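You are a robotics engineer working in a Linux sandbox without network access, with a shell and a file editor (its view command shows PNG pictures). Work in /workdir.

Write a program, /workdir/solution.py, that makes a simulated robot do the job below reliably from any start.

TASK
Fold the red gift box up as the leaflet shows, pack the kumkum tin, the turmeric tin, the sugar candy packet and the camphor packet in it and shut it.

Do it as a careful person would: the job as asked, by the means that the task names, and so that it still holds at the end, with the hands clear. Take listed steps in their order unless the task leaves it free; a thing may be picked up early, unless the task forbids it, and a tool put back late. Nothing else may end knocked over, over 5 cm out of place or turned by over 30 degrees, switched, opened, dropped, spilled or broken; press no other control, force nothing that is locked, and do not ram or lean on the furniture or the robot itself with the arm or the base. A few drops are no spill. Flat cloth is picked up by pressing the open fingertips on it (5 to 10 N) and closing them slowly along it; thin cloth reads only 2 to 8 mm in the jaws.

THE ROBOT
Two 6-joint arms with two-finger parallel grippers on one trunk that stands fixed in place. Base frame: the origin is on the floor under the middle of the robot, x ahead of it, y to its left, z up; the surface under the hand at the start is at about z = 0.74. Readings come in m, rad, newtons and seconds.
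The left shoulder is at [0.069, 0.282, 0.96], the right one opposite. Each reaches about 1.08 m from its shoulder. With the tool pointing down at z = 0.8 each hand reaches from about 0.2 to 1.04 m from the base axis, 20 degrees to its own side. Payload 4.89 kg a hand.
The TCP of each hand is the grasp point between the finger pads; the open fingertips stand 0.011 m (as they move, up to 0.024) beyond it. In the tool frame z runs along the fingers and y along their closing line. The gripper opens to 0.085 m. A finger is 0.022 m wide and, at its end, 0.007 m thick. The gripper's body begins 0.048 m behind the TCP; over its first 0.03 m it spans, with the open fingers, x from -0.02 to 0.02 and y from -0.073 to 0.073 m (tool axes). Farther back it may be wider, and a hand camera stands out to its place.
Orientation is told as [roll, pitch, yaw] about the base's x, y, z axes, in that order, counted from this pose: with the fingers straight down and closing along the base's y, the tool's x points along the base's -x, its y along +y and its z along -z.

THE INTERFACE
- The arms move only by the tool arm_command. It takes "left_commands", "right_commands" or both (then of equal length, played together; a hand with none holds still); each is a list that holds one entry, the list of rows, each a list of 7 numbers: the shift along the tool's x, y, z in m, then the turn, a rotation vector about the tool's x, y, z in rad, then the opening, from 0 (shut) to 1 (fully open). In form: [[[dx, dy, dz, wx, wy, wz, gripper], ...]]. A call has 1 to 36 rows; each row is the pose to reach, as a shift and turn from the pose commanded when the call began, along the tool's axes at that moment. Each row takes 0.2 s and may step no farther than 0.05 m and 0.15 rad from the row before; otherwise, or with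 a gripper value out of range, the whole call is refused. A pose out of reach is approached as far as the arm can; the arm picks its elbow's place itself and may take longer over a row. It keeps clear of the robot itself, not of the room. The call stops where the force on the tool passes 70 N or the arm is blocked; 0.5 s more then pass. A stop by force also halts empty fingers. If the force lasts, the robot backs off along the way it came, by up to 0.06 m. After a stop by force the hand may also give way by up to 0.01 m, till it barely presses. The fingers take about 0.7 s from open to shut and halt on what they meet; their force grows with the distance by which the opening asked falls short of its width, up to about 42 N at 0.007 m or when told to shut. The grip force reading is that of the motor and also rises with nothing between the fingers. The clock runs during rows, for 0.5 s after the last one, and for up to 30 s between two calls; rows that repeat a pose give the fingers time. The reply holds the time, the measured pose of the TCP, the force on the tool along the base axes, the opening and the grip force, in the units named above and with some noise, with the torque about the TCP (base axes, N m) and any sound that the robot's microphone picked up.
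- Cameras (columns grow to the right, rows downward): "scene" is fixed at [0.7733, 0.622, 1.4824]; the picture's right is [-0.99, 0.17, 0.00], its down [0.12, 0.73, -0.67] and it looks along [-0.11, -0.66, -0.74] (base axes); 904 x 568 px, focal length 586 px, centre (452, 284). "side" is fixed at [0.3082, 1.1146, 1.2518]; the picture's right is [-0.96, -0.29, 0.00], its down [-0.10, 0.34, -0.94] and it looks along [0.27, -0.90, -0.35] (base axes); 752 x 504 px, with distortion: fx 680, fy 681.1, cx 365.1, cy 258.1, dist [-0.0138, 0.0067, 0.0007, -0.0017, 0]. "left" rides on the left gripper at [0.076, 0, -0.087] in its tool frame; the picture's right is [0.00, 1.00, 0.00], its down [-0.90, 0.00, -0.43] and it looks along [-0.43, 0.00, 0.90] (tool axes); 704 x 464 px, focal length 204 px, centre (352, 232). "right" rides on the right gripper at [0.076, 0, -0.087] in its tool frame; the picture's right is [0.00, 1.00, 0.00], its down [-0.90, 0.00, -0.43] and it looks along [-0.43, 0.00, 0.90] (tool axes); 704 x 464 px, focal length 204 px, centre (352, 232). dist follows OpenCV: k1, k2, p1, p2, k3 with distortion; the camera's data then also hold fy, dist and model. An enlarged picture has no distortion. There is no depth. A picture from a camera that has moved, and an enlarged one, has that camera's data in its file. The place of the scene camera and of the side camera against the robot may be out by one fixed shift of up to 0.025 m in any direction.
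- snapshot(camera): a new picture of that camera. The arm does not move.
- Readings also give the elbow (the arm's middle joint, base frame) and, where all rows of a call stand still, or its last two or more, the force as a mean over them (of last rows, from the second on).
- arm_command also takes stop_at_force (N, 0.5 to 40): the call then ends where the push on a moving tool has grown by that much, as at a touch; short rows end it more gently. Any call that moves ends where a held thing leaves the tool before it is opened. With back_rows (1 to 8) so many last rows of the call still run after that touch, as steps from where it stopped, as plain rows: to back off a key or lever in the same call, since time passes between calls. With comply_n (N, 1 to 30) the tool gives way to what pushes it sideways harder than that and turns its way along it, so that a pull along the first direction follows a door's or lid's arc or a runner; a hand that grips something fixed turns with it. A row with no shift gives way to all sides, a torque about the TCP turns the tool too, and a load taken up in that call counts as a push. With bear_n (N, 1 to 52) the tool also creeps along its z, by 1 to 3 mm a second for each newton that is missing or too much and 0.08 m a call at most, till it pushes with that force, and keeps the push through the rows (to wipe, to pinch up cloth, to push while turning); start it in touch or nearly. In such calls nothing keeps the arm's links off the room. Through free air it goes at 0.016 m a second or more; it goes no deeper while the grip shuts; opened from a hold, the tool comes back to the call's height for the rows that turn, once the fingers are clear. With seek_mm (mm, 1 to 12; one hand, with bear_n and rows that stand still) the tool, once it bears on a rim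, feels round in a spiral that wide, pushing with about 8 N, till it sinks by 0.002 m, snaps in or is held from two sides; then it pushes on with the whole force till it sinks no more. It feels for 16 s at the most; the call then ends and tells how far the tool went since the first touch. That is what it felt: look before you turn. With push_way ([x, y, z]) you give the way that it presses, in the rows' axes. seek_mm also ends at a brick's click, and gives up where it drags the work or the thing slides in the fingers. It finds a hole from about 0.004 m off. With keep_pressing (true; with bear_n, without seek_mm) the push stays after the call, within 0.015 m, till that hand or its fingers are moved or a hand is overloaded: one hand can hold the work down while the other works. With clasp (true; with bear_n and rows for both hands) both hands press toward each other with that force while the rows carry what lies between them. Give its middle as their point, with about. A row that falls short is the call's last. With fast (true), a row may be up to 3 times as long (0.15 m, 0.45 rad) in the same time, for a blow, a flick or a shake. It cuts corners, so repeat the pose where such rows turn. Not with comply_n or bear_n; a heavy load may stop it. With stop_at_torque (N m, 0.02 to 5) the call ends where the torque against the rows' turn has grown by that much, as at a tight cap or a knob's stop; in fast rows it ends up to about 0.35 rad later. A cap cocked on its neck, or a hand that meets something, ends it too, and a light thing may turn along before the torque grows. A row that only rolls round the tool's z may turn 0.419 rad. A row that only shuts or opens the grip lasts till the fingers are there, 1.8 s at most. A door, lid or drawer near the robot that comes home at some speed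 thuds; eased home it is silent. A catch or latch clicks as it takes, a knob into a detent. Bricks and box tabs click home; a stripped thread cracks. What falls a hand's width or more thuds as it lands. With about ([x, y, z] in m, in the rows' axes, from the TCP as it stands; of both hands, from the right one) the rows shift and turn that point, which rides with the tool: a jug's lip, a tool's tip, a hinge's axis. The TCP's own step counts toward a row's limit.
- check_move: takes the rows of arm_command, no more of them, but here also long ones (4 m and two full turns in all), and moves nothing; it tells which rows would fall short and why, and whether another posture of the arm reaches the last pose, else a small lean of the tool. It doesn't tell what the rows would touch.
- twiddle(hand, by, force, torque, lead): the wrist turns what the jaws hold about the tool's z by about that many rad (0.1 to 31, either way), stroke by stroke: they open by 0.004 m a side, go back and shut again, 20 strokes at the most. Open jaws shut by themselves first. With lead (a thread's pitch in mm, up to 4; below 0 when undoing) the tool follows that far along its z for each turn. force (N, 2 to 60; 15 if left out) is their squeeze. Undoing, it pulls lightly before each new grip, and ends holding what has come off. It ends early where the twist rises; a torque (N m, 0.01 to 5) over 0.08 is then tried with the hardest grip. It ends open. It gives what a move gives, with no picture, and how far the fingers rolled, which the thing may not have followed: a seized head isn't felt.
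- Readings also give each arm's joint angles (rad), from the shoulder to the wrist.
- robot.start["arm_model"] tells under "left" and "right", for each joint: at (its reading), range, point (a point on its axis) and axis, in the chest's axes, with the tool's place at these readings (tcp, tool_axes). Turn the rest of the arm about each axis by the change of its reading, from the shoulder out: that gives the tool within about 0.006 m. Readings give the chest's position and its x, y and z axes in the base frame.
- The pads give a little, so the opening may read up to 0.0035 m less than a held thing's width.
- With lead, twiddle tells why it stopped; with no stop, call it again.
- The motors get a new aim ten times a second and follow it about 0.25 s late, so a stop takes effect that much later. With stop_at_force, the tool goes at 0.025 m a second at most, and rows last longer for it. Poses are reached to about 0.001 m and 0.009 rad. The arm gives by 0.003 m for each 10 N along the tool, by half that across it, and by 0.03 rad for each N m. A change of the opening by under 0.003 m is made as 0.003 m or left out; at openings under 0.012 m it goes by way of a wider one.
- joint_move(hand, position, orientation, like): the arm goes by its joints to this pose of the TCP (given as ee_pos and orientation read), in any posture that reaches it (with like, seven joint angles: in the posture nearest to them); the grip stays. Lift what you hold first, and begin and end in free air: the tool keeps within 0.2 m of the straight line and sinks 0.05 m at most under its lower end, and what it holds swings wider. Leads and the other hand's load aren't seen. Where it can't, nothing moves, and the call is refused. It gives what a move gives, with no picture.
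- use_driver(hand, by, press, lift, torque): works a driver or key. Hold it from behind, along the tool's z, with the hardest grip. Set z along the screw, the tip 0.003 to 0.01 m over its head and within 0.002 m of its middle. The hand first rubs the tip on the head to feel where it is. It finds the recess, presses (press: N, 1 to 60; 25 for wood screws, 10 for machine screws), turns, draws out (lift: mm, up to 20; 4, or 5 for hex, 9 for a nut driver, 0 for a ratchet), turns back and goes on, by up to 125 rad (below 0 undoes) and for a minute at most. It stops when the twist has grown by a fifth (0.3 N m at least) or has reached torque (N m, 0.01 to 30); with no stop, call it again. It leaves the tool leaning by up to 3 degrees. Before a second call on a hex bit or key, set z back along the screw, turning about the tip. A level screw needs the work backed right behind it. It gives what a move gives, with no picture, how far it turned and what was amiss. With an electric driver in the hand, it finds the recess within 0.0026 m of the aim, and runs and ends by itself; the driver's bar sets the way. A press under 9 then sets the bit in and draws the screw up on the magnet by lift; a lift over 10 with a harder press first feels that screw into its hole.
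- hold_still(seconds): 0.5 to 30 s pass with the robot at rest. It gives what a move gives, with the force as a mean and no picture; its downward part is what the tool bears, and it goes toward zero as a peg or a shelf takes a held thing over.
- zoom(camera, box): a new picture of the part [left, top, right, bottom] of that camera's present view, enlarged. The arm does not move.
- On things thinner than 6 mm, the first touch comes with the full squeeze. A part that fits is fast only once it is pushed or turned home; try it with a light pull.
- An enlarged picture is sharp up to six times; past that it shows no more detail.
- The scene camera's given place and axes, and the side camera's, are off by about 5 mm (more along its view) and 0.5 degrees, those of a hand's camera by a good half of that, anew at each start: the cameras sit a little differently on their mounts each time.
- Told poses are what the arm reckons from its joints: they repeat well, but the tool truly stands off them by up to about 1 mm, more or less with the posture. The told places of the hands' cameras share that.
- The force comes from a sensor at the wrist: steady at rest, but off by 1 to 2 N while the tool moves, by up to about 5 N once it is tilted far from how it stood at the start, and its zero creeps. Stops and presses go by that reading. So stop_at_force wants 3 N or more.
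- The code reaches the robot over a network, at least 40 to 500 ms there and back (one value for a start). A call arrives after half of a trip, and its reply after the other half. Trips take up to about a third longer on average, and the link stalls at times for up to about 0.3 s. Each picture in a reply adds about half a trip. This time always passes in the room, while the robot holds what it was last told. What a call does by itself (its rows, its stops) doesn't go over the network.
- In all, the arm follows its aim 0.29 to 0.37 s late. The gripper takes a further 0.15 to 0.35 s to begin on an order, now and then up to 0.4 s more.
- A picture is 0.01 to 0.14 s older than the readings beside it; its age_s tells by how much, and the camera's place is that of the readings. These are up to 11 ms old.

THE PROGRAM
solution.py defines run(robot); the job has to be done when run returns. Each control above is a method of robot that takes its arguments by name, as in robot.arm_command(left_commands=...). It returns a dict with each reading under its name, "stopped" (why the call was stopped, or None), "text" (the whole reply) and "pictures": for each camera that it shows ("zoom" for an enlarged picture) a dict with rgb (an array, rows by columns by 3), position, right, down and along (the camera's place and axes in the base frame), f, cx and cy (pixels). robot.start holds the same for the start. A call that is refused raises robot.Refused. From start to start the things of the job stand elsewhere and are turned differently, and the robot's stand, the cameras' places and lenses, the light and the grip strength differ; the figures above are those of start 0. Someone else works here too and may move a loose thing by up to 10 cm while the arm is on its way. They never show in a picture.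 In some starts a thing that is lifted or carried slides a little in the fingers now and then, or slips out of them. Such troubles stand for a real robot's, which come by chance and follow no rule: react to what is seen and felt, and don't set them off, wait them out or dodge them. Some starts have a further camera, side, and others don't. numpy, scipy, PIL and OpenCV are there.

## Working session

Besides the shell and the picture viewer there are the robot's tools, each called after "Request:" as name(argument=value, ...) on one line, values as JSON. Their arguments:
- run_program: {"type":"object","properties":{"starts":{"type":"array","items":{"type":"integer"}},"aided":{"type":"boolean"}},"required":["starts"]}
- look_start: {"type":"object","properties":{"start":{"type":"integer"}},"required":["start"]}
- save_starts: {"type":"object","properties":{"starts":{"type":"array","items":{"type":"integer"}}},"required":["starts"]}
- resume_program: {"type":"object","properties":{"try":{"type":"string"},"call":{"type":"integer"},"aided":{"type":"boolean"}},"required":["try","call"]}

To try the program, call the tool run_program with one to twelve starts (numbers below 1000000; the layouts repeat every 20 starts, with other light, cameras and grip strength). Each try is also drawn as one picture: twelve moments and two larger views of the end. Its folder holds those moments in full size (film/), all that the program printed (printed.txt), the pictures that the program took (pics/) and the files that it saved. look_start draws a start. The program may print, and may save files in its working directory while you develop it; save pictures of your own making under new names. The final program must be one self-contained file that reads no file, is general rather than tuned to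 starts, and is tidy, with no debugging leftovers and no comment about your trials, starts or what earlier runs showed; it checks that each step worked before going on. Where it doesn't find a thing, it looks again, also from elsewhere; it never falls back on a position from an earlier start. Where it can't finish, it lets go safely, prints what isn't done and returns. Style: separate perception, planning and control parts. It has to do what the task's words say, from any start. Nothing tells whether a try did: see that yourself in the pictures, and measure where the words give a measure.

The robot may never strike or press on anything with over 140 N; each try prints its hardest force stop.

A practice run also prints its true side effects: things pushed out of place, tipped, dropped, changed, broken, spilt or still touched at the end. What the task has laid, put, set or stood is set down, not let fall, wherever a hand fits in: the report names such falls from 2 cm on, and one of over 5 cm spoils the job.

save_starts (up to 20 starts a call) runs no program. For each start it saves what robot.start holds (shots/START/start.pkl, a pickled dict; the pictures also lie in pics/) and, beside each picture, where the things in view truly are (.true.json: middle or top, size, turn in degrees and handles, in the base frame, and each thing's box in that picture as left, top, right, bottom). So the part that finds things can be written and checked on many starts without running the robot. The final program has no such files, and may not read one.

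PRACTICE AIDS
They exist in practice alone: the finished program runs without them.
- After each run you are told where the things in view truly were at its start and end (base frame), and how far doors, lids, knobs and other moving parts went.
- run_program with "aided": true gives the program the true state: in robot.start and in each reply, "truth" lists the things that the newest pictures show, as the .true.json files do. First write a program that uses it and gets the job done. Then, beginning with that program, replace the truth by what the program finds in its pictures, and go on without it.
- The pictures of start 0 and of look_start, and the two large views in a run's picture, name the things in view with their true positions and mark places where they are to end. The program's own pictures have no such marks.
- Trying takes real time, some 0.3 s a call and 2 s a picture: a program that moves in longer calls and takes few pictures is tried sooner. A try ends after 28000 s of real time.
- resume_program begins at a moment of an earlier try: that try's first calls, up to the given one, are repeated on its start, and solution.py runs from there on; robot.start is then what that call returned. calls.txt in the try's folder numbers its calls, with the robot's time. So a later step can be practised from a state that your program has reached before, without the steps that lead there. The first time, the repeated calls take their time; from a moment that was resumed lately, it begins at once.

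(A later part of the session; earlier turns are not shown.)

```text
truly, at the end (base frame, m): red gift box middle [0.534, -0.001, 0.741], turned -90.0 degrees; kumkum tin middle [0.512, 0.004, 0.755], turned -139.0 degrees; red gift box inside top [0.538, -0.001, 0.743], turned -90.0 degrees; turmeric tin middle [0.559, 0.004, 0.755], turned 34.0 degrees; sugar candy packet middle [0.53, -0.053, 0.755], turned -1.0 degrees; camphor packet middle [0.529, 0.055, 0.754], turned -177.0 degrees; red gift box left wall top middle [0.534, 0.09, 0.797], turned to 88.2 degrees (shut 90.0, open 0.0); red gift box right wall top middle [0.534, -0.091, 0.797], turned to 85.7 degrees (shut 90.0, open 0.0); red gift box left front ear middle [0.502, 0.089, 0.768], turned to 89.5 degrees (shut 90.0, open 0.0); red gift box right front ear middle [0.502, -0.091, 0.768], turned to 89.5 degrees (shut 90.0, open 0.0); red gift box left outer wall middle [0.534, 0.093, 0.769], turned to 89.5 degrees (shut 90.0, open 0.0); red gift box right outer wall middle [0.534, -0.094, 0.769], turned to 89.5 degrees (shut 90.0, open 0.0); red gift box right lid wing middle [0.534, -0.083, 0.775], turned to 89.4 degrees (shut 90.0, open 0.0); red gift box left lid wing middle [0.534, 0.081, 0.775], turned to 90.8 degrees (shut 90.0, open 0.0); red gift box right inner wall middle [0.534, -0.087, 0.77], turned to 93.6 degrees (shut 90.0, open 0.0); red gift box left inner wall middle [0.534, 0.086, 0.77], turned to 91.1 degrees (shut 90.0, open 0.0)
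truly, parts that move: red gift box left lid wing turns from 90 (shut) to 0 (open) degrees: 0 at the start, 0 to 159.2 on the way, 90.8 at the end; red gift box left back ear turns from 90 (shut) to 0 (open) degrees: 0 at the start, -69.4 to 155.5 on the way, 89.5 at the end; red gift box right front ear turns from 90 (shut) to 0 (open) degrees: -0 at the start, -71.1 to 155.2 on the way, 89.5 at the end; red gift box left inner wall turns from 90 (shut) to 0 (open) degrees: 0 at the start, 0 to 110.1 on the way, 91.1 at the end; red gift box left wall top turns from 90 (shut) to 0 (open) degrees: 0 at the start, 0 to 99.3 on the way, 88.2 at the end; red gift box left outer wall turns from 90 (shut) to 0 (open) degrees: -0 at the start, -0.2 to 90.4 on the way, 89.5 at the end; red gift box right outer wall turns from 90 (shut) to 0 (open) degrees: -0 at the start, -0 to 90.4 on the way, 89.5 at the end; red gift box right wall top turns from 90 (shut) to 0 (open) degrees: 0 at the start, 0 to 99.2 on the way, 85.7 at the end
The box is folded, packed and shut.

start 140852: the program ran to its end; ended at 821 s after 388 calls; force stops 1, the hardest at 70 N; side effects: none; picture: runs/079_start140852/film.png
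truly, at the start (base frame, m): red gift box middle [0.714, 0.033, 0.741], turned 64.0 degrees; kumkum tin middle [0.961, 0.236, 0.752], turned -112.0 degrees; red gift box inside top [0.71, 0.035, 0.743], turned 64.0 degrees; turmeric tin middle [0.683, 0.284, 0.752], turned -8.0 degrees; sugar candy packet middle [0.879, -0.391, 0.752], turned -152.0 degrees; camphor packet middle [0.653, -0.37, 0.751], turned 19.0 degrees; red gift box right lid wing middle [0.608, 0.199, 0.741], turned to 0.0 degrees (shut 90.0, open 0.0); red gift box right back ear middle [0.69, 0.173, 0.741], turned to 0.0 degrees (shut 90.0, open 0.0); red gift box tuck flap middle [0.494, 0.142, 0.741], turned to -0.0 degrees (shut 90.0, open 0.0); red gift box lid middle [0.564, 0.107, 0.741], turned to -0.0 degrees (shut 90.0, open 0.0); red gift box right inner wall middle [0.794, 0.197, 0.741], turned to 0.0 degrees (shut 90.0, open 0.0); red gift box left inner wall middle [0.633, -0.13, 0.741], turned to 0.0 degrees (shut 90.0, open 0.0); red gift box right wall top middle [0.781, 0.169, 0.741], turned to 0.0 degrees (shut 90.0, open 0.0); red gift box left wall top middle [0.646, -0.103, 0.741], turned to 0.0 degrees (shut 90.0, open 0.0); red gift box right outer wall middle [0.767, 0.142, 0.741], turned to -0.0 degrees (shut 90.0, open 0.0); red gift box left front ear middle [0.737, -0.106, 0.741], turned to -0.0 degrees (shut 90.0, open 0.0)
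truly, at the end (base frame, m): red gift box middle [0.615, -0.005, 0.741], turned -88.0 degrees; kumkum tin middle [0.592, -0.001, 0.755], turned -98.0 degrees; red gift box inside top [0.619, -0.005, 0.743], turned -88.0 degrees; turmeric tin middle [0.64, 0.001, 0.755], turned 1.0 degrees; sugar candy packet middle [0.614, -0.054, 0.755], turned -172.0 degrees; camphor packet middle [0.605, 0.051, 0.754], turned 4.0 degrees; red gift box right wall top middle [0.617, -0.095, 0.796], turned to 91.2 degrees (shut 90.0, open 0.0); red gift box left wall top middle [0.612, 0.085, 0.797], turned to 84.2 degrees (shut 90.0, open 0.0); red gift box right front ear middle [0.585, -0.096, 0.768], turned to 89.5 degrees (shut 90.0, open 0.0); red gift box left front ear middle [0.58, 0.084, 0.768], turned to 89.5 degrees (shut 90.0, open 0.0); red gift box right outer wall middle [0.617, -0.098, 0.769], turned to 89.5 degrees (shut 90.0, open 0.0); red gift box left outer wall middle [0.612, 0.089, 0.769], turned to 89.5 degrees (shut 90.0, open 0.0); red gift box right lid wing middle [0.617, -0.087, 0.775], turned to 89.7 degrees (shut 90.0, open 0.0); red gift box left lid wing middle [0.612, 0.077, 0.775], turned to 89.8 degrees (shut 90.0, open 0.0); red gift box right inner wall middle [0.617, -0.091, 0.769], turned to 88.0 degrees (shut 90.0, open 0.0); red gift box left inner wall middle [0.612, 0.081, 0.77], turned to 95.1 degrees (shut 90.0, open 0.0)
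truly, parts that move: red gift box right lid wing turns from 90 (shut) to 0 (open) degrees: 0 at the start, 0 to 156.5 on the way, 89.7 at the end; red gift box right back ear turns from 90 (shut) to 0 (open) degrees: 0 at the start, -69.5 to 153.9 on the way, 89.5 at the end; red gift box tuck flap turns from 90 (shut) to 0 (open) degrees: -0 at the start, -0 to 101.5 on the way, 89.5 at the end; red gift box lid turns from 90 (shut) to 0 (open) degrees: -0 at the start, -7.9 to 90.1 on the way, 90.1 at the end; red gift box right inner wall turns from 90 (shut) to 0 (open) degrees: 0 at the start, -0.1 to 110.4 on the way, 88 at the end; red gift box left inner wall turns from 90 (shut) to 0 (open) degrees: 0 at the start, 0 to 105.2 on the way, 95.1 at the end; red gift box right wall top turns from 90 (shut) to 0 (open) degrees: 0 at the start, -0.1 to 99.2 on the way, 91.2 at the end; red gift box left wall top turns from 90 (shut) to 0 (open) degrees: 0 at the start, 0 to 98.7 on the way, 84.2 at the end
The box is folded, packed and shut.

start 93114: the program ran to its end; ended at 733 s after 361 calls; force stops 1, the hardest at 70 N; side effects: none; picture: runs/079_start93114/film.png
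truly, at the start (base frame, m): red gift box middle [0.729, -0.043, 0.741], turned 20.0 degrees; kumkum tin middle [0.661, 0.29, 0.752], turned 125.0 degrees; red gift box inside top [0.727, -0.039, 0.743], turned 20.0 degrees; turmeric tin middle [0.777, 0.315, 0.752], turned 101.0 degrees; sugar candy packet middle [0.547, -0.241, 0.752], turned -17.0 degrees; camphor packet middle [0.788, -0.197, 0.751], turned 111.0 degrees; red gift box tuck flap middle [0.646, 0.188, 0.741], turned to -0.0 degrees (shut 90.0, open 0.0); red gift box lid middle [0.672, 0.114, 0.741], turned to -0.0 degrees (shut 90.0, open 0.0); red gift box left lid wing middle [0.576, 0.08, 0.741], turned to 0.0 degrees (shut 90.0, open 0.0); red gift box right lid wing middle [0.768, 0.15, 0.741], turned to 0.0 degrees (shut 90.0, open 0.0); red gift box back wall middle [0.7, 0.036, 0.741], turned to -0.0 degrees (shut 90.0, open 0.0); red gift box left back ear middle [0.593, -0.004, 0.741], turned to 0.0 degrees (shut 90.0, open 0.0); red gift box left inner wall middle [0.557, -0.104, 0.741], turned to 0.0 degrees (shut 90.0, open 0.0); red gift box left front ear middle [0.649, -0.159, 0.741], turned to -0.0 degrees (shut 90.0, open 0.0); red gift box left wall top middle [0.586, -0.094, 0.741], turned to 0.0 degrees (shut 90.0, open 0.0); red gift box right back ear middle [0.809, 0.074, 0.741], turned to 0.0 degrees (shut 90.0, open 0.0)
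truly, at the end (base frame, m): red gift box middle [0.573, 0.0, 0.741], turned -90.0 degrees; kumkum tin middle [0.549, 0.006, 0.755], turned 139.0 degrees; red gift box inside top [0.577, 0.0, 0.743], turned -90.0 degrees; turmeric tin middle [0.596, 0.006, 0.755], turned 112.0 degrees; sugar candy packet middle [0.569, -0.051, 0.755], turned 0.0 degrees; camphor packet middle [0.567, 0.057, 0.754], turned -2.0 degrees; red gift box right wall top middle [0.573, -0.09, 0.796], turned to 91.5 degrees (shut 90.0, open 0.0); red gift box left wall top middle [0.574, 0.09, 0.797], turned to 90.5 degrees (shut 90.0, open 0.0); red gift box right front ear middle [0.541, -0.09, 0.768], turned to 89.5 degrees (shut 90.0, open 0.0); red gift box left front ear middle [0.542, 0.09, 0.768], turned to 89.5 degrees (shut 90.0, open 0.0); red gift box right outer wall middle [0.573, -0.094, 0.769], turned to 89.5 degrees (shut 90.0, open 0.0); red gift box left outer wall middle [0.574, 0.093, 0.769], turned to 89.5 degrees (shut 90.0, open 0.0); red gift box right lid wing middle [0.573, -0.082, 0.775], turned to 89.6 degrees (shut 90.0, open 0.0); red gift box left lid wing middle [0.573, 0.081, 0.775], turned to 90.9 degrees (shut 90.0, open 0.0); red gift box right inner wall middle [0.573, -0.087, 0.769], turned to 87.8 degrees (shut 90.0, open 0.0); red gift box left inner wall middle [0.573, 0.086, 0.769], turned to 88.8 degrees (shut 90.0, open 0.0)
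truly, parts that move: red gift box tuck flap turns from 90 (shut) to 0 (open) degrees: -0 at the start, -0 to 103.4 on the way, 89.6 at the end; red gift box lid turns from 90 (shut) to 0 (open) degrees: -0 at the start, -7.6 to 90 on the way, 90 at the end; red gift box left lid wing turns from 90 (shut) to 0 (open) degrees: 0 at the start, 0 to 158.3 on the way, 90.9 at the end; red gift box right lid wing turns from 90 (shut) to 0 (open) degrees: 0 at the start, 0 to 156 on the way, 89.6 at the end; red gift box back wall turns from 90 (shut) to 0 (open) degrees: -0 at the start, -0 to 159.8 on the way, 91.1 at the end; red gift box left back ear turns from 90 (shut) to 0 (open) degrees: 0 at the start, -69.4 to 154.1 on the way, 89.5 at the end; red gift box left inner wall turns from 90 (shut) to 0 (open) degrees: 0 at the start, 0 to 109.4 on the way, 88.8 at the end; red gift box left front ear turns from 90 (shut) to 0 (open) degrees: -0 at the start, -61.3 to 154.8 on the way, 89.5 at the end
The box is folded, packed and shut.

start 365555: the program ran to its end; ended at 640 s after 362 calls; force stops 0; side effects: none; picture: runs/079_start365555/film.png
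truly, at the start (base frame, m): red gift box middle [0.702, 0.04, 0.741], turned -54.0 degrees; kumkum tin middle [0.559, 0.298, 0.752], turned -15.0 degrees; red gift box inside top [0.705, 0.042, 0.743], turned -54.0 degrees; turmeric tin middle [0.781, 0.327, 0.752], turned -21.0 degrees; sugar candy packet middle [0.696, -0.355, 0.752], turned 157.0 degrees; camphor packet middle [0.543, -0.177, 0.751], turned 25.0 degrees; red gift box left inner wall middle [0.596, 0.188, 0.741], turned to 0.0 degrees (shut 90.0, open 0.0); red gift box right front ear middle [0.701, -0.102, 0.741], turned to -0.0 degrees (shut 90.0, open 0.0); red gift box left wall top middle [0.613, 0.163, 0.741], turned to 0.0 degrees (shut 90.0, open 0.0); red gift box right inner wall middle [0.808, -0.108, 0.741], turned to 0.0 degrees (shut 90.0, open 0.0); red gift box left back ear middle [0.702, 0.181, 0.741], turned to 0.0 degrees (shut 90.0, open 0.0); red gift box right wall top middle [0.79, -0.084, 0.741], turned to 0.0 degrees (shut 90.0, open 0.0); red gift box left outer wall middle [0.631, 0.138, 0.741], turned to -0.0 degrees (shut 90.0, open 0.0); red gift box left lid wing middle [0.779, 0.22, 0.741], turned to 0.0 degrees (shut 90.0, open 0.0); red gift box right outer wall middle [0.772, -0.059, 0.741], turned to -0.0 degrees (shut 90.0, open 0.0); red gift box left front ear middle [0.568, 0.085, 0.741], turned to -0.0 degrees (shut 90.0, open 0.0)
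truly, at the end (base frame, m): red gift box middle [0.574, 0.0, 0.741], turned -90.0 degrees; kumkum tin middle [0.549, 0.006, 0.755], turned 0.0 degrees; red gift box inside top [0.578, 0.0, 0.743], turned -90.0 degrees; turmeric tin middle [0.598, 0.005, 0.755], turned -13.0 degrees; sugar candy packet middle [0.571, -0.049, 0.755], turned -177.0 degrees; camphor packet middle [0.567, 0.057, 0.754], turned 2.0 degrees; red gift box right wall top middle [0.574, -0.09, 0.797], turned to 90.2 degrees (shut 90.0, open 0.0); red gift box left wall top middle [0.574, 0.09, 0.797], turned to 88.0 degrees (shut 90.0, open 0.0); red gift box right front ear middle [0.542, -0.09, 0.768], turned to 89.5 degrees (shut 90.0, open 0.0); red gift box left front ear middle [0.542, 0.09, 0.768], turned to 89.5 degrees (shut 90.0, open 0.0); red gift box right outer wall middle [0.574, -0.094, 0.769], turned to 89.5 degrees (shut 90.0, open 0.0); red gift box left outer wall middle [0.574, 0.093, 0.769], turned to 89.5 degrees (shut 90.0, open 0.0); red gift box right lid wing middle [0.573, -0.082, 0.775], turned to 89.0 degrees (shut 90.0, open 0.0); red gift box left lid wing middle [0.574, 0.082, 0.775], turned to 89.0 degrees (shut 90.0, open 0.0); red gift box right inner wall middle [0.574, -0.086, 0.769], turned to 89.0 degrees (shut 90.0, open 0.0); red gift box left inner wall middle [0.574, 0.086, 0.77], turned to 91.3 degrees (shut 90.0, open 0.0)
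truly, parts that move: red gift box left inner wall turns from 90 (shut) to 0 (open) degrees: 0 at the start, 0 to 109.1 on the way, 91.3 at the end; red gift box right front ear turns from 90 (shut) to 0 (open) degrees: -0 at the start, -68.4 to 158.7 on the way, 89.5 at the end; red gift box left wall top turns from 90 (shut) to 0 (open) degrees: 0 at the start, 0 to 99.2 on the way, 88 at the end; red gift box right inner wall turns from 90 (shut) to 0 (open) degrees: 0 at the start, 0 to 109 on the way, 89 at the end; red gift box left back ear turns from 90 (shut) to 0 (open) degrees: 0 at the start, -71.1 to 153.9 on the way, 89.5 at the end; red gift box right wall top turns from 90 (shut) to 0 (open) degrees: 0 at the start, 0 to 99.2 on the way, 90.2 at the end; red gift box left outer wall turns from 90 (shut) to 0 (open) degrees: -0 at the start, -0.1 to 90.4 on the way, 89.5 at the end; red gift box left lid wing turns from 90 (shut) to 0 (open) degrees: 0 at the start, 0 to 155.8 on the way, 89 at the end
The box is folded, packed and shut.

start 28016: the program ran to its end; ended at 820 s after 386 calls; force stops 1, the hardest at 70 N; side effects: none; picture: runs/079_start28016/film.png
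truly, at the start (base frame, m): red gift box middle [0.638, -0.075, 0.741], turned 168.0 degrees; kumkum tin middle [0.687, 0.105, 0.752], turned -157.0 degrees; red gift box inside top [0.637, -0.079, 0.743], turned 168.0 degrees; turmeric tin middle [0.599, 0.275, 0.752], turned -129.0 degrees; sugar candy packet middle [0.737, -0.401, 0.752], turned 17.0 degrees; camphor packet middle [0.594, -0.453, 0.751], turned 104.0 degrees; red gift box tuck flap middle [0.587, -0.315, 0.741], turned to -0.0 degrees (shut 90.0, open 0.0); red gift box right front ear middle [0.543, 0.03, 0.741], turned to -0.0 degrees (shut 90.0, open 0.0); red gift box right lid wing middle [0.503, -0.218, 0.741], turned to 0.0 degrees (shut 90.0, open 0.0); red gift box lid middle [0.603, -0.238, 0.741], turned to -0.0 degrees (shut 90.0, open 0.0); red gift box front wall middle [0.656, 0.007, 0.741], turned to 0.0 degrees (shut 90.0, open 0.0); red gift box right outer wall middle [0.52, -0.05, 0.741], turned to -0.0 degrees (shut 90.0, open 0.0); red gift box right wall top middle [0.49, -0.043, 0.741], turned to 0.0 degrees (shut 90.0, open 0.0); red gift box right inner wall middle [0.46, -0.037, 0.741], turned to 0.0 degrees (shut 90.0, open 0.0); red gift box left lid wing middle [0.703, -0.26, 0.741], turned to 0.0 degrees (shut 90.0, open 0.0); red gift box back wall middle [0.62, -0.157, 0.741], turned to -0.0 degrees (shut 90.0, open 0.0)
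truly, at the end (base frame, m): red gift box middle [0.526, 0.005, 0.741], turned -90.0 degrees; kumkum tin middle [0.504, 0.012, 0.755], turned -147.0 degrees; red gift box inside top [0.53, 0.005, 0.743], turned -90.0 degrees; turmeric tin middle [0.552, 0.011, 0.755], turned -103.0 degrees; sugar candy packet middle [0.523, -0.044, 0.755], turned 0.0 degrees; camphor packet middle [0.52, 0.062, 0.754], turned -178.0 degrees; red gift box left wall top middle [0.526, 0.095, 0.797], turned to 87.3 degrees (shut 90.0, open 0.0); red gift box right wall top middle [0.526, -0.085, 0.796], turned to 92.8 degrees (shut 90.0, open 0.0); red gift box right front ear middle [0.494, -0.085, 0.768], turned to 89.5 degrees (shut 90.0, open 0.0); red gift box left front ear middle [0.494, 0.095, 0.768], turned to 89.5 degrees (shut 90.0, open 0.0); red gift box right outer wall middle [0.526, -0.089, 0.769], turned to 89.5 degrees (shut 90.0, open 0.0); red gift box left outer wall middle [0.526, 0.098, 0.769], turned to 89.5 degrees (shut 90.0, open 0.0); red gift box left lid wing middle [0.526, 0.087, 0.776], turned to 88.8 degrees (shut 90.0, open 0.0); red gift box right lid wing middle [0.526, -0.077, 0.776], turned to 90.2 degrees (shut 90.0, open 0.0); red gift box left inner wall middle [0.526, 0.091, 0.77], turned to 91.9 degrees (shut 90.0, open 0.0); red gift box right inner wall middle [0.526, -0.082, 0.769], turned to 86.5 degrees (shut 90.0, open 0.0)
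truly, parts that move: red gift box tuck flap turns from 90 (shut) to 0 (open) degrees: -0 at the start, -0 to 105.8 on the way, 89.9 at the end; red gift box right front ear turns from 90 (shut) to 0 (open) degrees: -0 at the start, -68.4 to 156.5 on the way, 89.5 at the end; red gift box right lid wing turns from 90 (shut) to 0 (open) degrees: 0 at the start, 0 to 156.9 on the way, 90.2 at the end; red gift box lid turns from 90 (shut) to 0 (open) degrees: -0 at the start, -9.7 to 89.7 on the way, 89.7 at the end; red gift box front wall turns from 90 (shut) to 0 (open) degrees: 0 at the start, -0.4 to 157.8 on the way, 89.3 at the end; red gift box right outer wall turns from 90 (shut) to 0 (open) degrees: -0 at the start, -0.1 to 90.4 on the way, 89.5 at the end; red gift box right wall top turns from 90 (shut) to 0 (open) degrees: 0 at the start, 0 to 99 on the way, 92.8 at the end; red gift box right inner wall turns from 90 (shut) to 0 (open) degrees: 0 at the start, 0 to 109.9 on the way, 86.5 at the end
The box is folded, packed and shut.

start 804037: the program ran to its end; ended at 672 s after 360 calls; force stops 0; side effects: none; picture: runs/079_start804037/film.png
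truly, at the start (base frame, m): red gift box middle [0.513, -0.091, 0.741], turned -89.0 degrees; kumkum tin middle [0.514, 0.182, 0.752], turned 60.0 degrees; red gift box inside top [0.517, -0.091, 0.743], turned -89.0 degrees; turmeric tin middle [0.657, 0.099, 0.752], turned 78.0 degrees; sugar candy packet middle [0.753, -0.463, 0.752], turned 158.0 degrees; camphor packet middle [0.771, -0.253, 0.751], turned 92.0 degrees; red gift box left lid wing middle [0.679, 0.014, 0.741], turned to 0.0 degrees (shut 90.0, open 0.0); red gift box left back ear middle [0.593, 0.025, 0.741], turned to 0.0 degrees (shut 90.0, open 0.0); red gift box left inner wall middle [0.509, 0.091, 0.741], turned to 0.0 degrees (shut 90.0, open 0.0); red gift box left wall top middle [0.51, 0.06, 0.741], turned to 0.0 degrees (shut 90.0, open 0.0); red gift box left outer wall middle [0.511, 0.03, 0.741], turned to -0.0 degrees (shut 90.0, open 0.0); red gift box right inner wall middle [0.517, -0.273, 0.741], turned to 0.0 degrees (shut 90.0, open 0.0); red gift box right wall top middle [0.516, -0.243, 0.741], turned to 0.0 degrees (shut 90.0, open 0.0); red gift box right outer wall middle [0.515, -0.212, 0.741], turned to -0.0 degrees (shut 90.0, open 0.0); red gift box right back ear middle [0.598, -0.204, 0.741], turned to 0.0 degrees (shut 90.0, open 0.0); red gift box right front ear middle [0.433, -0.208, 0.741], turned to -0.0 degrees (shut 90.0, open 0.0)
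truly, at the end (base frame, m): red gift box middle [0.532, -0.001, 0.741], turned -90.0 degrees; kumkum tin middle [0.509, 0.005, 0.755], turned 103.0 degrees; red gift box inside top [0.536, -0.002, 0.743], turned -90.0 degrees; turmeric tin middle [0.557, 0.005, 0.755], turned 116.0 degrees; sugar candy packet middle [0.528, -0.052, 0.755], turned 179.0 degrees; camphor packet middle [0.528, 0.056, 0.754], turned -178.0 degrees; red gift box right wall top middle [0.532, -0.092, 0.797], turned to 86.3 degrees (shut 90.0, open 0.0); red gift box left wall top middle [0.533, 0.089, 0.797], turned to 89.1 degrees (shut 90.0, open 0.0); red gift box right front ear middle [0.5, -0.091, 0.768], turned to 89.5 degrees (shut 90.0, open 0.0); red gift box left front ear middle [0.501, 0.089, 0.768], turned to 89.5 degrees (shut 90.0, open 0.0); red gift box right outer wall middle [0.532, -0.095, 0.769], turned to 89.5 degrees (shut 90.0, open 0.0); red gift box left outer wall middle [0.533, 0.092, 0.769], turned to 89.5 degrees (shut 90.0, open 0.0); red gift box right lid wing middle [0.532, -0.083, 0.775], turned to 90.6 degrees (shut 90.0, open 0.0); red gift box left lid wing middle [0.533, 0.08, 0.775], turned to 90.5 degrees (shut 90.0, open 0.0); red gift box right inner wall middle [0.532, -0.088, 0.77], turned to 92.9 degrees (shut 90.0, open 0.0); red gift box left inner wall middle [0.533, 0.085, 0.77], turned to 90.2 degrees (shut 90.0, open 0.0)
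truly, parts that move: red gift box left lid wing turns from 90 (shut) to 0 (open) degrees: 0 at the start, 0 to 158 on the way, 90.5 at the end; red gift box left back ear turns from 90 (shut) to 0 (open) degrees: 0 at the start, -68.9 to 154.9 on the way, 89.5 at the end; red gift box left inner wall turns from 90 (shut) to 0 (open) degrees: 0 at the start, 0 to 108 on the way, 90.2 at the end; red gift box left wall top turns from 90 (shut) to 0 (open) degrees: 0 at the start, 0 to 99.1 on the way, 89.1 at the end; red gift box left outer wall turns from 90 (shut) to 0 (open) degrees: -0 at the start, -0.2 to 90.4 on the way, 89.5 at the end; red gift box right inner wall turns from 90 (shut) to 0 (open) degrees: 0 at the start, 0 to 110.5 on the way, 92.9 at the end; red gift box right wall top turns from 90 (shut) to 0 (open) degrees: 0 at the start, 0 to 99 on the way, 86.3 at the end; red gift box right outer wall turns from 90 (shut) to 0 (open) degrees: -0 at the start, -0 to 90.4 on the way, 89.5 at the end
The box is folded, packed and shut.

start 11119: the program ran to its end; ended at 754 s after 370 calls; force stops 0; side effects: none; picture: runs/079_start11119/film.png
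truly, at the start (base frame, m): red gift box middle [0.545, -0.045, 0.741], turned -82.0 degrees; kumkum tin middle [0.494, 0.258, 0.752], turned -173.0 degrees; red gift box inside top [0.549, -0.044, 0.743], turned -82.0 degrees; turmeric tin middle [0.793, 0.18, 0.752], turned -133.0 degrees; sugar candy packet middle [0.529, -0.378, 0.752], turned -49.0 degrees; camphor packet middle [0.72, -0.213, 0.751], turned 140.0 degrees; red gift box left back ear middle [0.611, 0.08, 0.741], turned to 0.0 degrees (shut 90.0, open 0.0); red gift box left lid wing middle [0.697, 0.08, 0.741], turned to 0.0 degrees (shut 90.0, open 0.0); red gift box left inner wall middle [0.52, 0.135, 0.741], turned to 0.0 degrees (shut 90.0, open 0.0); red gift box left wall top middle [0.524, 0.105, 0.741], turned to 0.0 degrees (shut 90.0, open 0.0); red gift box left outer wall middle [0.528, 0.075, 0.741], turned to -0.0 degrees (shut 90.0, open 0.0); red gift box lid middle [0.71, -0.022, 0.741], turned to -0.0 degrees (shut 90.0, open 0.0); red gift box back wall middle [0.629, -0.033, 0.741], turned to -0.0 degrees (shut 90.0, open 0.0); red gift box right inner wall middle [0.571, -0.225, 0.741], turned to 0.0 degrees (shut 90.0, open 0.0); red gift box tuck flap middle [0.788, -0.01, 0.741], turned to -0.0 degrees (shut 90.0, open 0.0); red gift box left front ear middle [0.447, 0.057, 0.741], turned to -0.0 degrees (shut 90.0, open 0.0)
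truly, at the end (base frame, m): red gift box middle [0.522, -0.004, 0.741], turned -89.0 degrees; kumkum tin middle [0.499, 0.001, 0.755], turned -142.0 degrees; red gift box inside top [0.526, -0.004, 0.743], turned -89.0 degrees; turmeric tin middle [0.546, 0.002, 0.755], turned -100.0 degrees; sugar candy packet middle [0.519, -0.055, 0.755], turned 1.0 degrees; camphor packet middle [0.515, 0.053, 0.754], turned 179.0 degrees; red gift box right wall top middle [0.524, -0.094, 0.796], turned to 90.9 degrees (shut 90.0, open 0.0); red gift box left wall top middle [0.521, 0.086, 0.796], turned to 92.2 degrees (shut 90.0, open 0.0); red gift box right front ear middle [0.492, -0.095, 0.768], turned to 89.5 degrees (shut 90.0, open 0.0); red gift box left front ear middle [0.489, 0.086, 0.768], turned to 89.5 degrees (shut 90.0, open 0.0); red gift box right outer wall middle [0.524, -0.098, 0.769], turned to 89.5 degrees (shut 90.0, open 0.0); red gift box left outer wall middle [0.521, 0.089, 0.769], turned to 89.5 degrees (shut 90.0, open 0.0); red gift box right lid wing middle [0.523, -0.086, 0.775], turned to 90.3 degrees (shut 90.0, open 0.0); red gift box left lid wing middle [0.521, 0.078, 0.775], turned to 89.2 degrees (shut 90.0, open 0.0); red gift box right inner wall middle [0.524, -0.091, 0.769], turned to 88.4 degrees (shut 90.0, open 0.0); red gift box left inner wall middle [0.521, 0.082, 0.769], turned to 87.0 degrees (shut 90.0, open 0.0)
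truly, parts that move: red gift box left back ear turns from 90 (shut) to 0 (open) degrees: 0 at the start, -72.2 to 153.3 on the way, 89.5 at the end; red gift box left lid wing turns from 90 (shut) to 0 (open) degrees: 0 at the start, 0 to 156.3 on the way, 89.2 at the end; red gift box left inner wall turns from 90 (shut) to 0 (open) degrees: 0 at the start, 0 to 109.4 on the way, 87 at the end; red gift box left wall top turns from 90 (shut) to 0 (open) degrees: 0 at the start, 0 to 99.1 on the way, 92.2 at the end; red gift box left outer wall turns from 90 (shut) to 0 (open) degrees: -0 at the start, -0.2 to 90.4 on the way, 89.5 at the end; red gift box lid turns from 90 (shut) to 0 (open) degrees: -0 at the start, -9.5 to 90 on the way, 90 at the end; red gift box back wall turns from 90 (shut) to 0 (open) degrees: -0 at the start, -0 to 160.5 on the way, 91.1 at the end; red gift box right inner wall turns from 90 (shut) to 0 (open) degrees: 0 at the start, 0 to 110.1 on the way, 88.4 at the end
Trying to lay the blank out: the turmeric tin slipped.
The box is folded, packed and shut.
```

```bash
cd /workdir && md5sum solution.py runs/078_start105/solution.py runs/079_start11119/solution.py && grep -nE "truth|open\(|imwrite|pickle|/workdir|print\(|TODO|debug" solution.py; grep -n "#" solution.py | grep -v -- "-----" ; python3 - <<'EOF'
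import cv2, numpy as np
S=[476123,640008,417000,52302,683409,7771,140852,93114,365555,28016,804037,11119]
T=[]
for s in S:
    im=cv2.imread(f'runs/079_start{s}/film.png')[400:600,960:1280].copy()
    im=cv2.resize(im,(400,250),interpolation=cv2.INTER_CUBIC)
    cv2.putText(im,str(s),(60,18),0,0.6,(0,255,255),2); T.append(im)
cv2.imwrite('tmp/ends079.png',np.vstack([np.hstack(T[i:i+3]) for i in range(0,12,3)]))
EOF
cat runs/078_*/printed.txt runs/079_*/printed.txt | sort | uniq -c
```

```text
fd54502998c51377544468e2c8772d60  solution.py
fd54502998c51377544468e2c8772d60  runs/078_start105/solution.py
fd54502998c51377544468e2c8772d60  runs/079_start11119/solution.py
305:    def footprint(self, state):
325:def without_print(colour):
353:        self.colours.update(crimson=without_print(self.colours["crimson"]), gold=np.clip(hue, 0, 0.6), blue=b)
386:        view.colours = {**self.colours, **{name: without_print(np.clip(8 * score, -1, 1)) for name, score in {
1031:                print(f"Trying to {step.name}: {trouble}")
1201:        others = [other.footprint(state) for other, state in self.items.items() if other is not item]
1472:        return {item: self.frame().local(item.footprint(state)) for item, state in seen.items()}
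1480:            outline = self.frame().local(item.footprint(self.items[item]))
1584:            print("Not done:", "; ".join(step.name for step in steps[index:]) + ".")
1586:    print("The box is folded, packed and shut.")
21:TABLE = 740.0           # the height of the table's top
22:STROKE = 85.4           # the grippers' full opening
255:MOST = {"front": 95, "lid": 90, "left outer": 90, "right outer": 90}      # angles past which creases can't come to rest
320:WOOD = np.float32([130, 88, 64])        # the table top in a camera without a colour cast
631:            # White card in the shade looks like anything else, so only the top is used.
698:# Keys are in the box frame (x to the right along the front wall, y toward the lid) and for the right hand;
699:# the left hand takes them mirrored.
703:FACING = -90.0          # the box's yaw when its front wall faces the robot
704:OVERHANG = 21.0         # how far the flat front wall is to stand out over the table's edge
705:HUB = (0.0, 46.0)       # the middle of the smallest circle round the flat blank
706:OVER_WALL = 72.0        # how high an item is carried to pass the walls
718:# Where each item is set down, with the lean that takes the hand past the standing lid and wings,
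719:# and where a packet's inner face is then pushed to, out of the tins' way.
997:        self.holding = None     # the hand that holds the box down, and its key
998:        self.load = None        # the item that is being carried, and its grasp
999:        self.lost = set()       # items that have to be looked for again
1051:    # ---- moving and looking
1133:    # ---- making ready
1198:    # ---- carrying
1301:    # ---- folding
1463:    # ---- packing
1522:    # ---- shutting
     24 The box is folded, packed and shut.
      1 Trying to fold and lock the right side: the tabs didn't click.
      1 Trying to lay the blank out: stopped in row 5 (left hand): the held thing left the tool; the commanded pose is now the measured one.
      1 Trying to lay the blank out: the turmeric tin slipped.
```

View /workdir/runs/079_start11119/film.png

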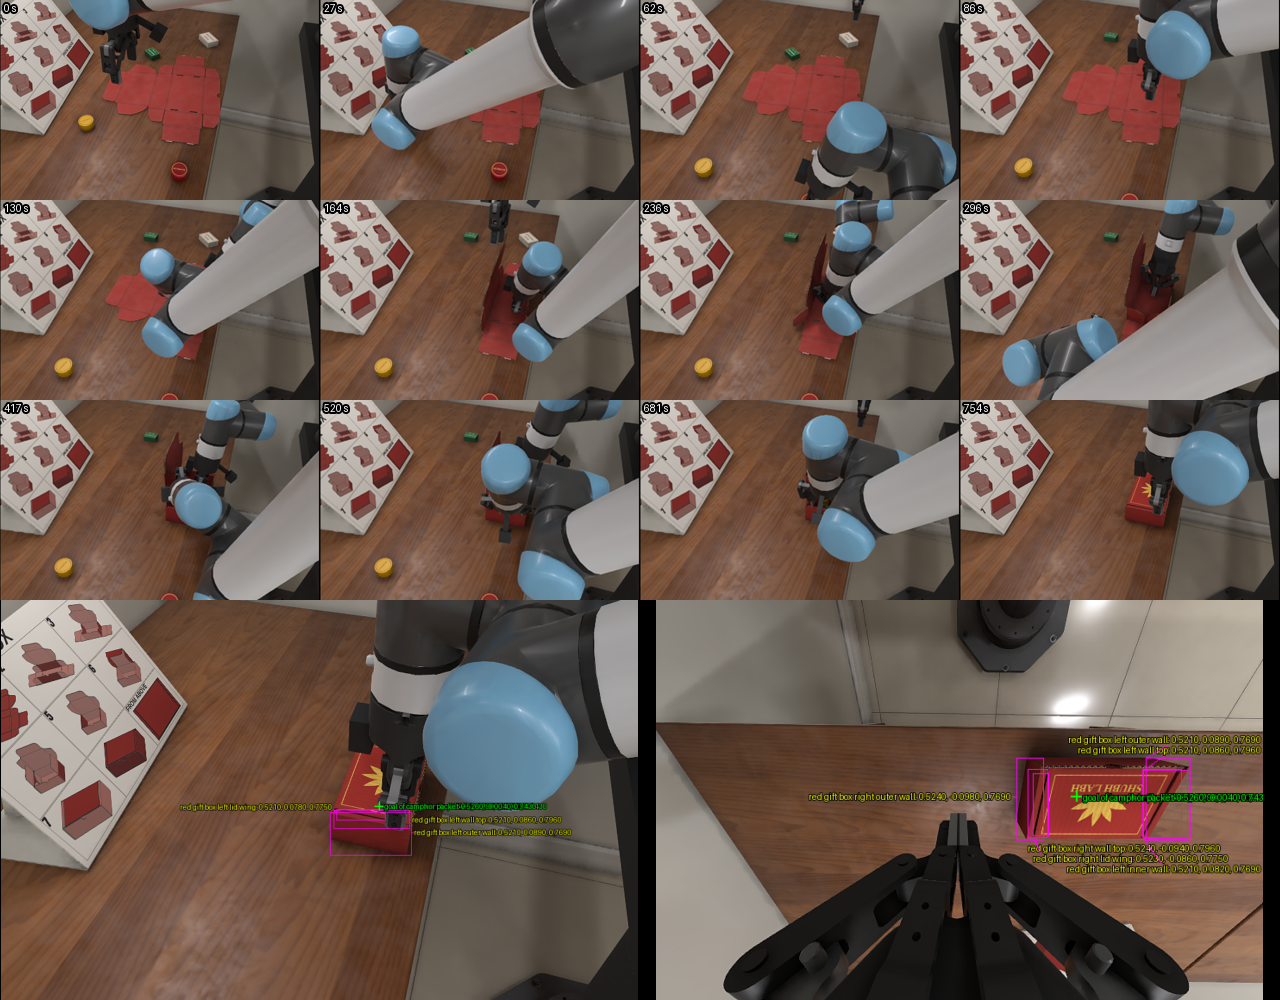

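View /workdir/tmp/ends079.png

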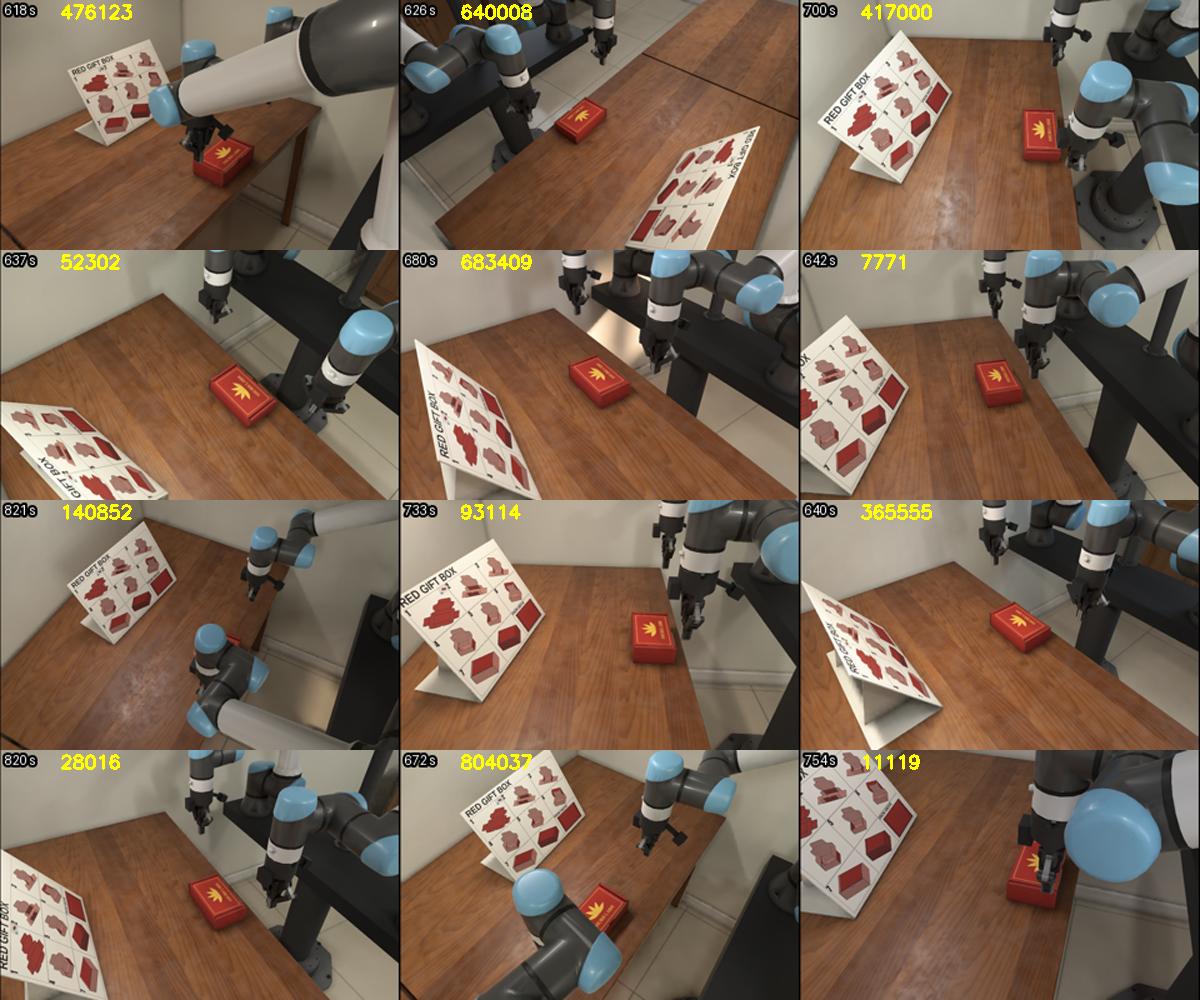

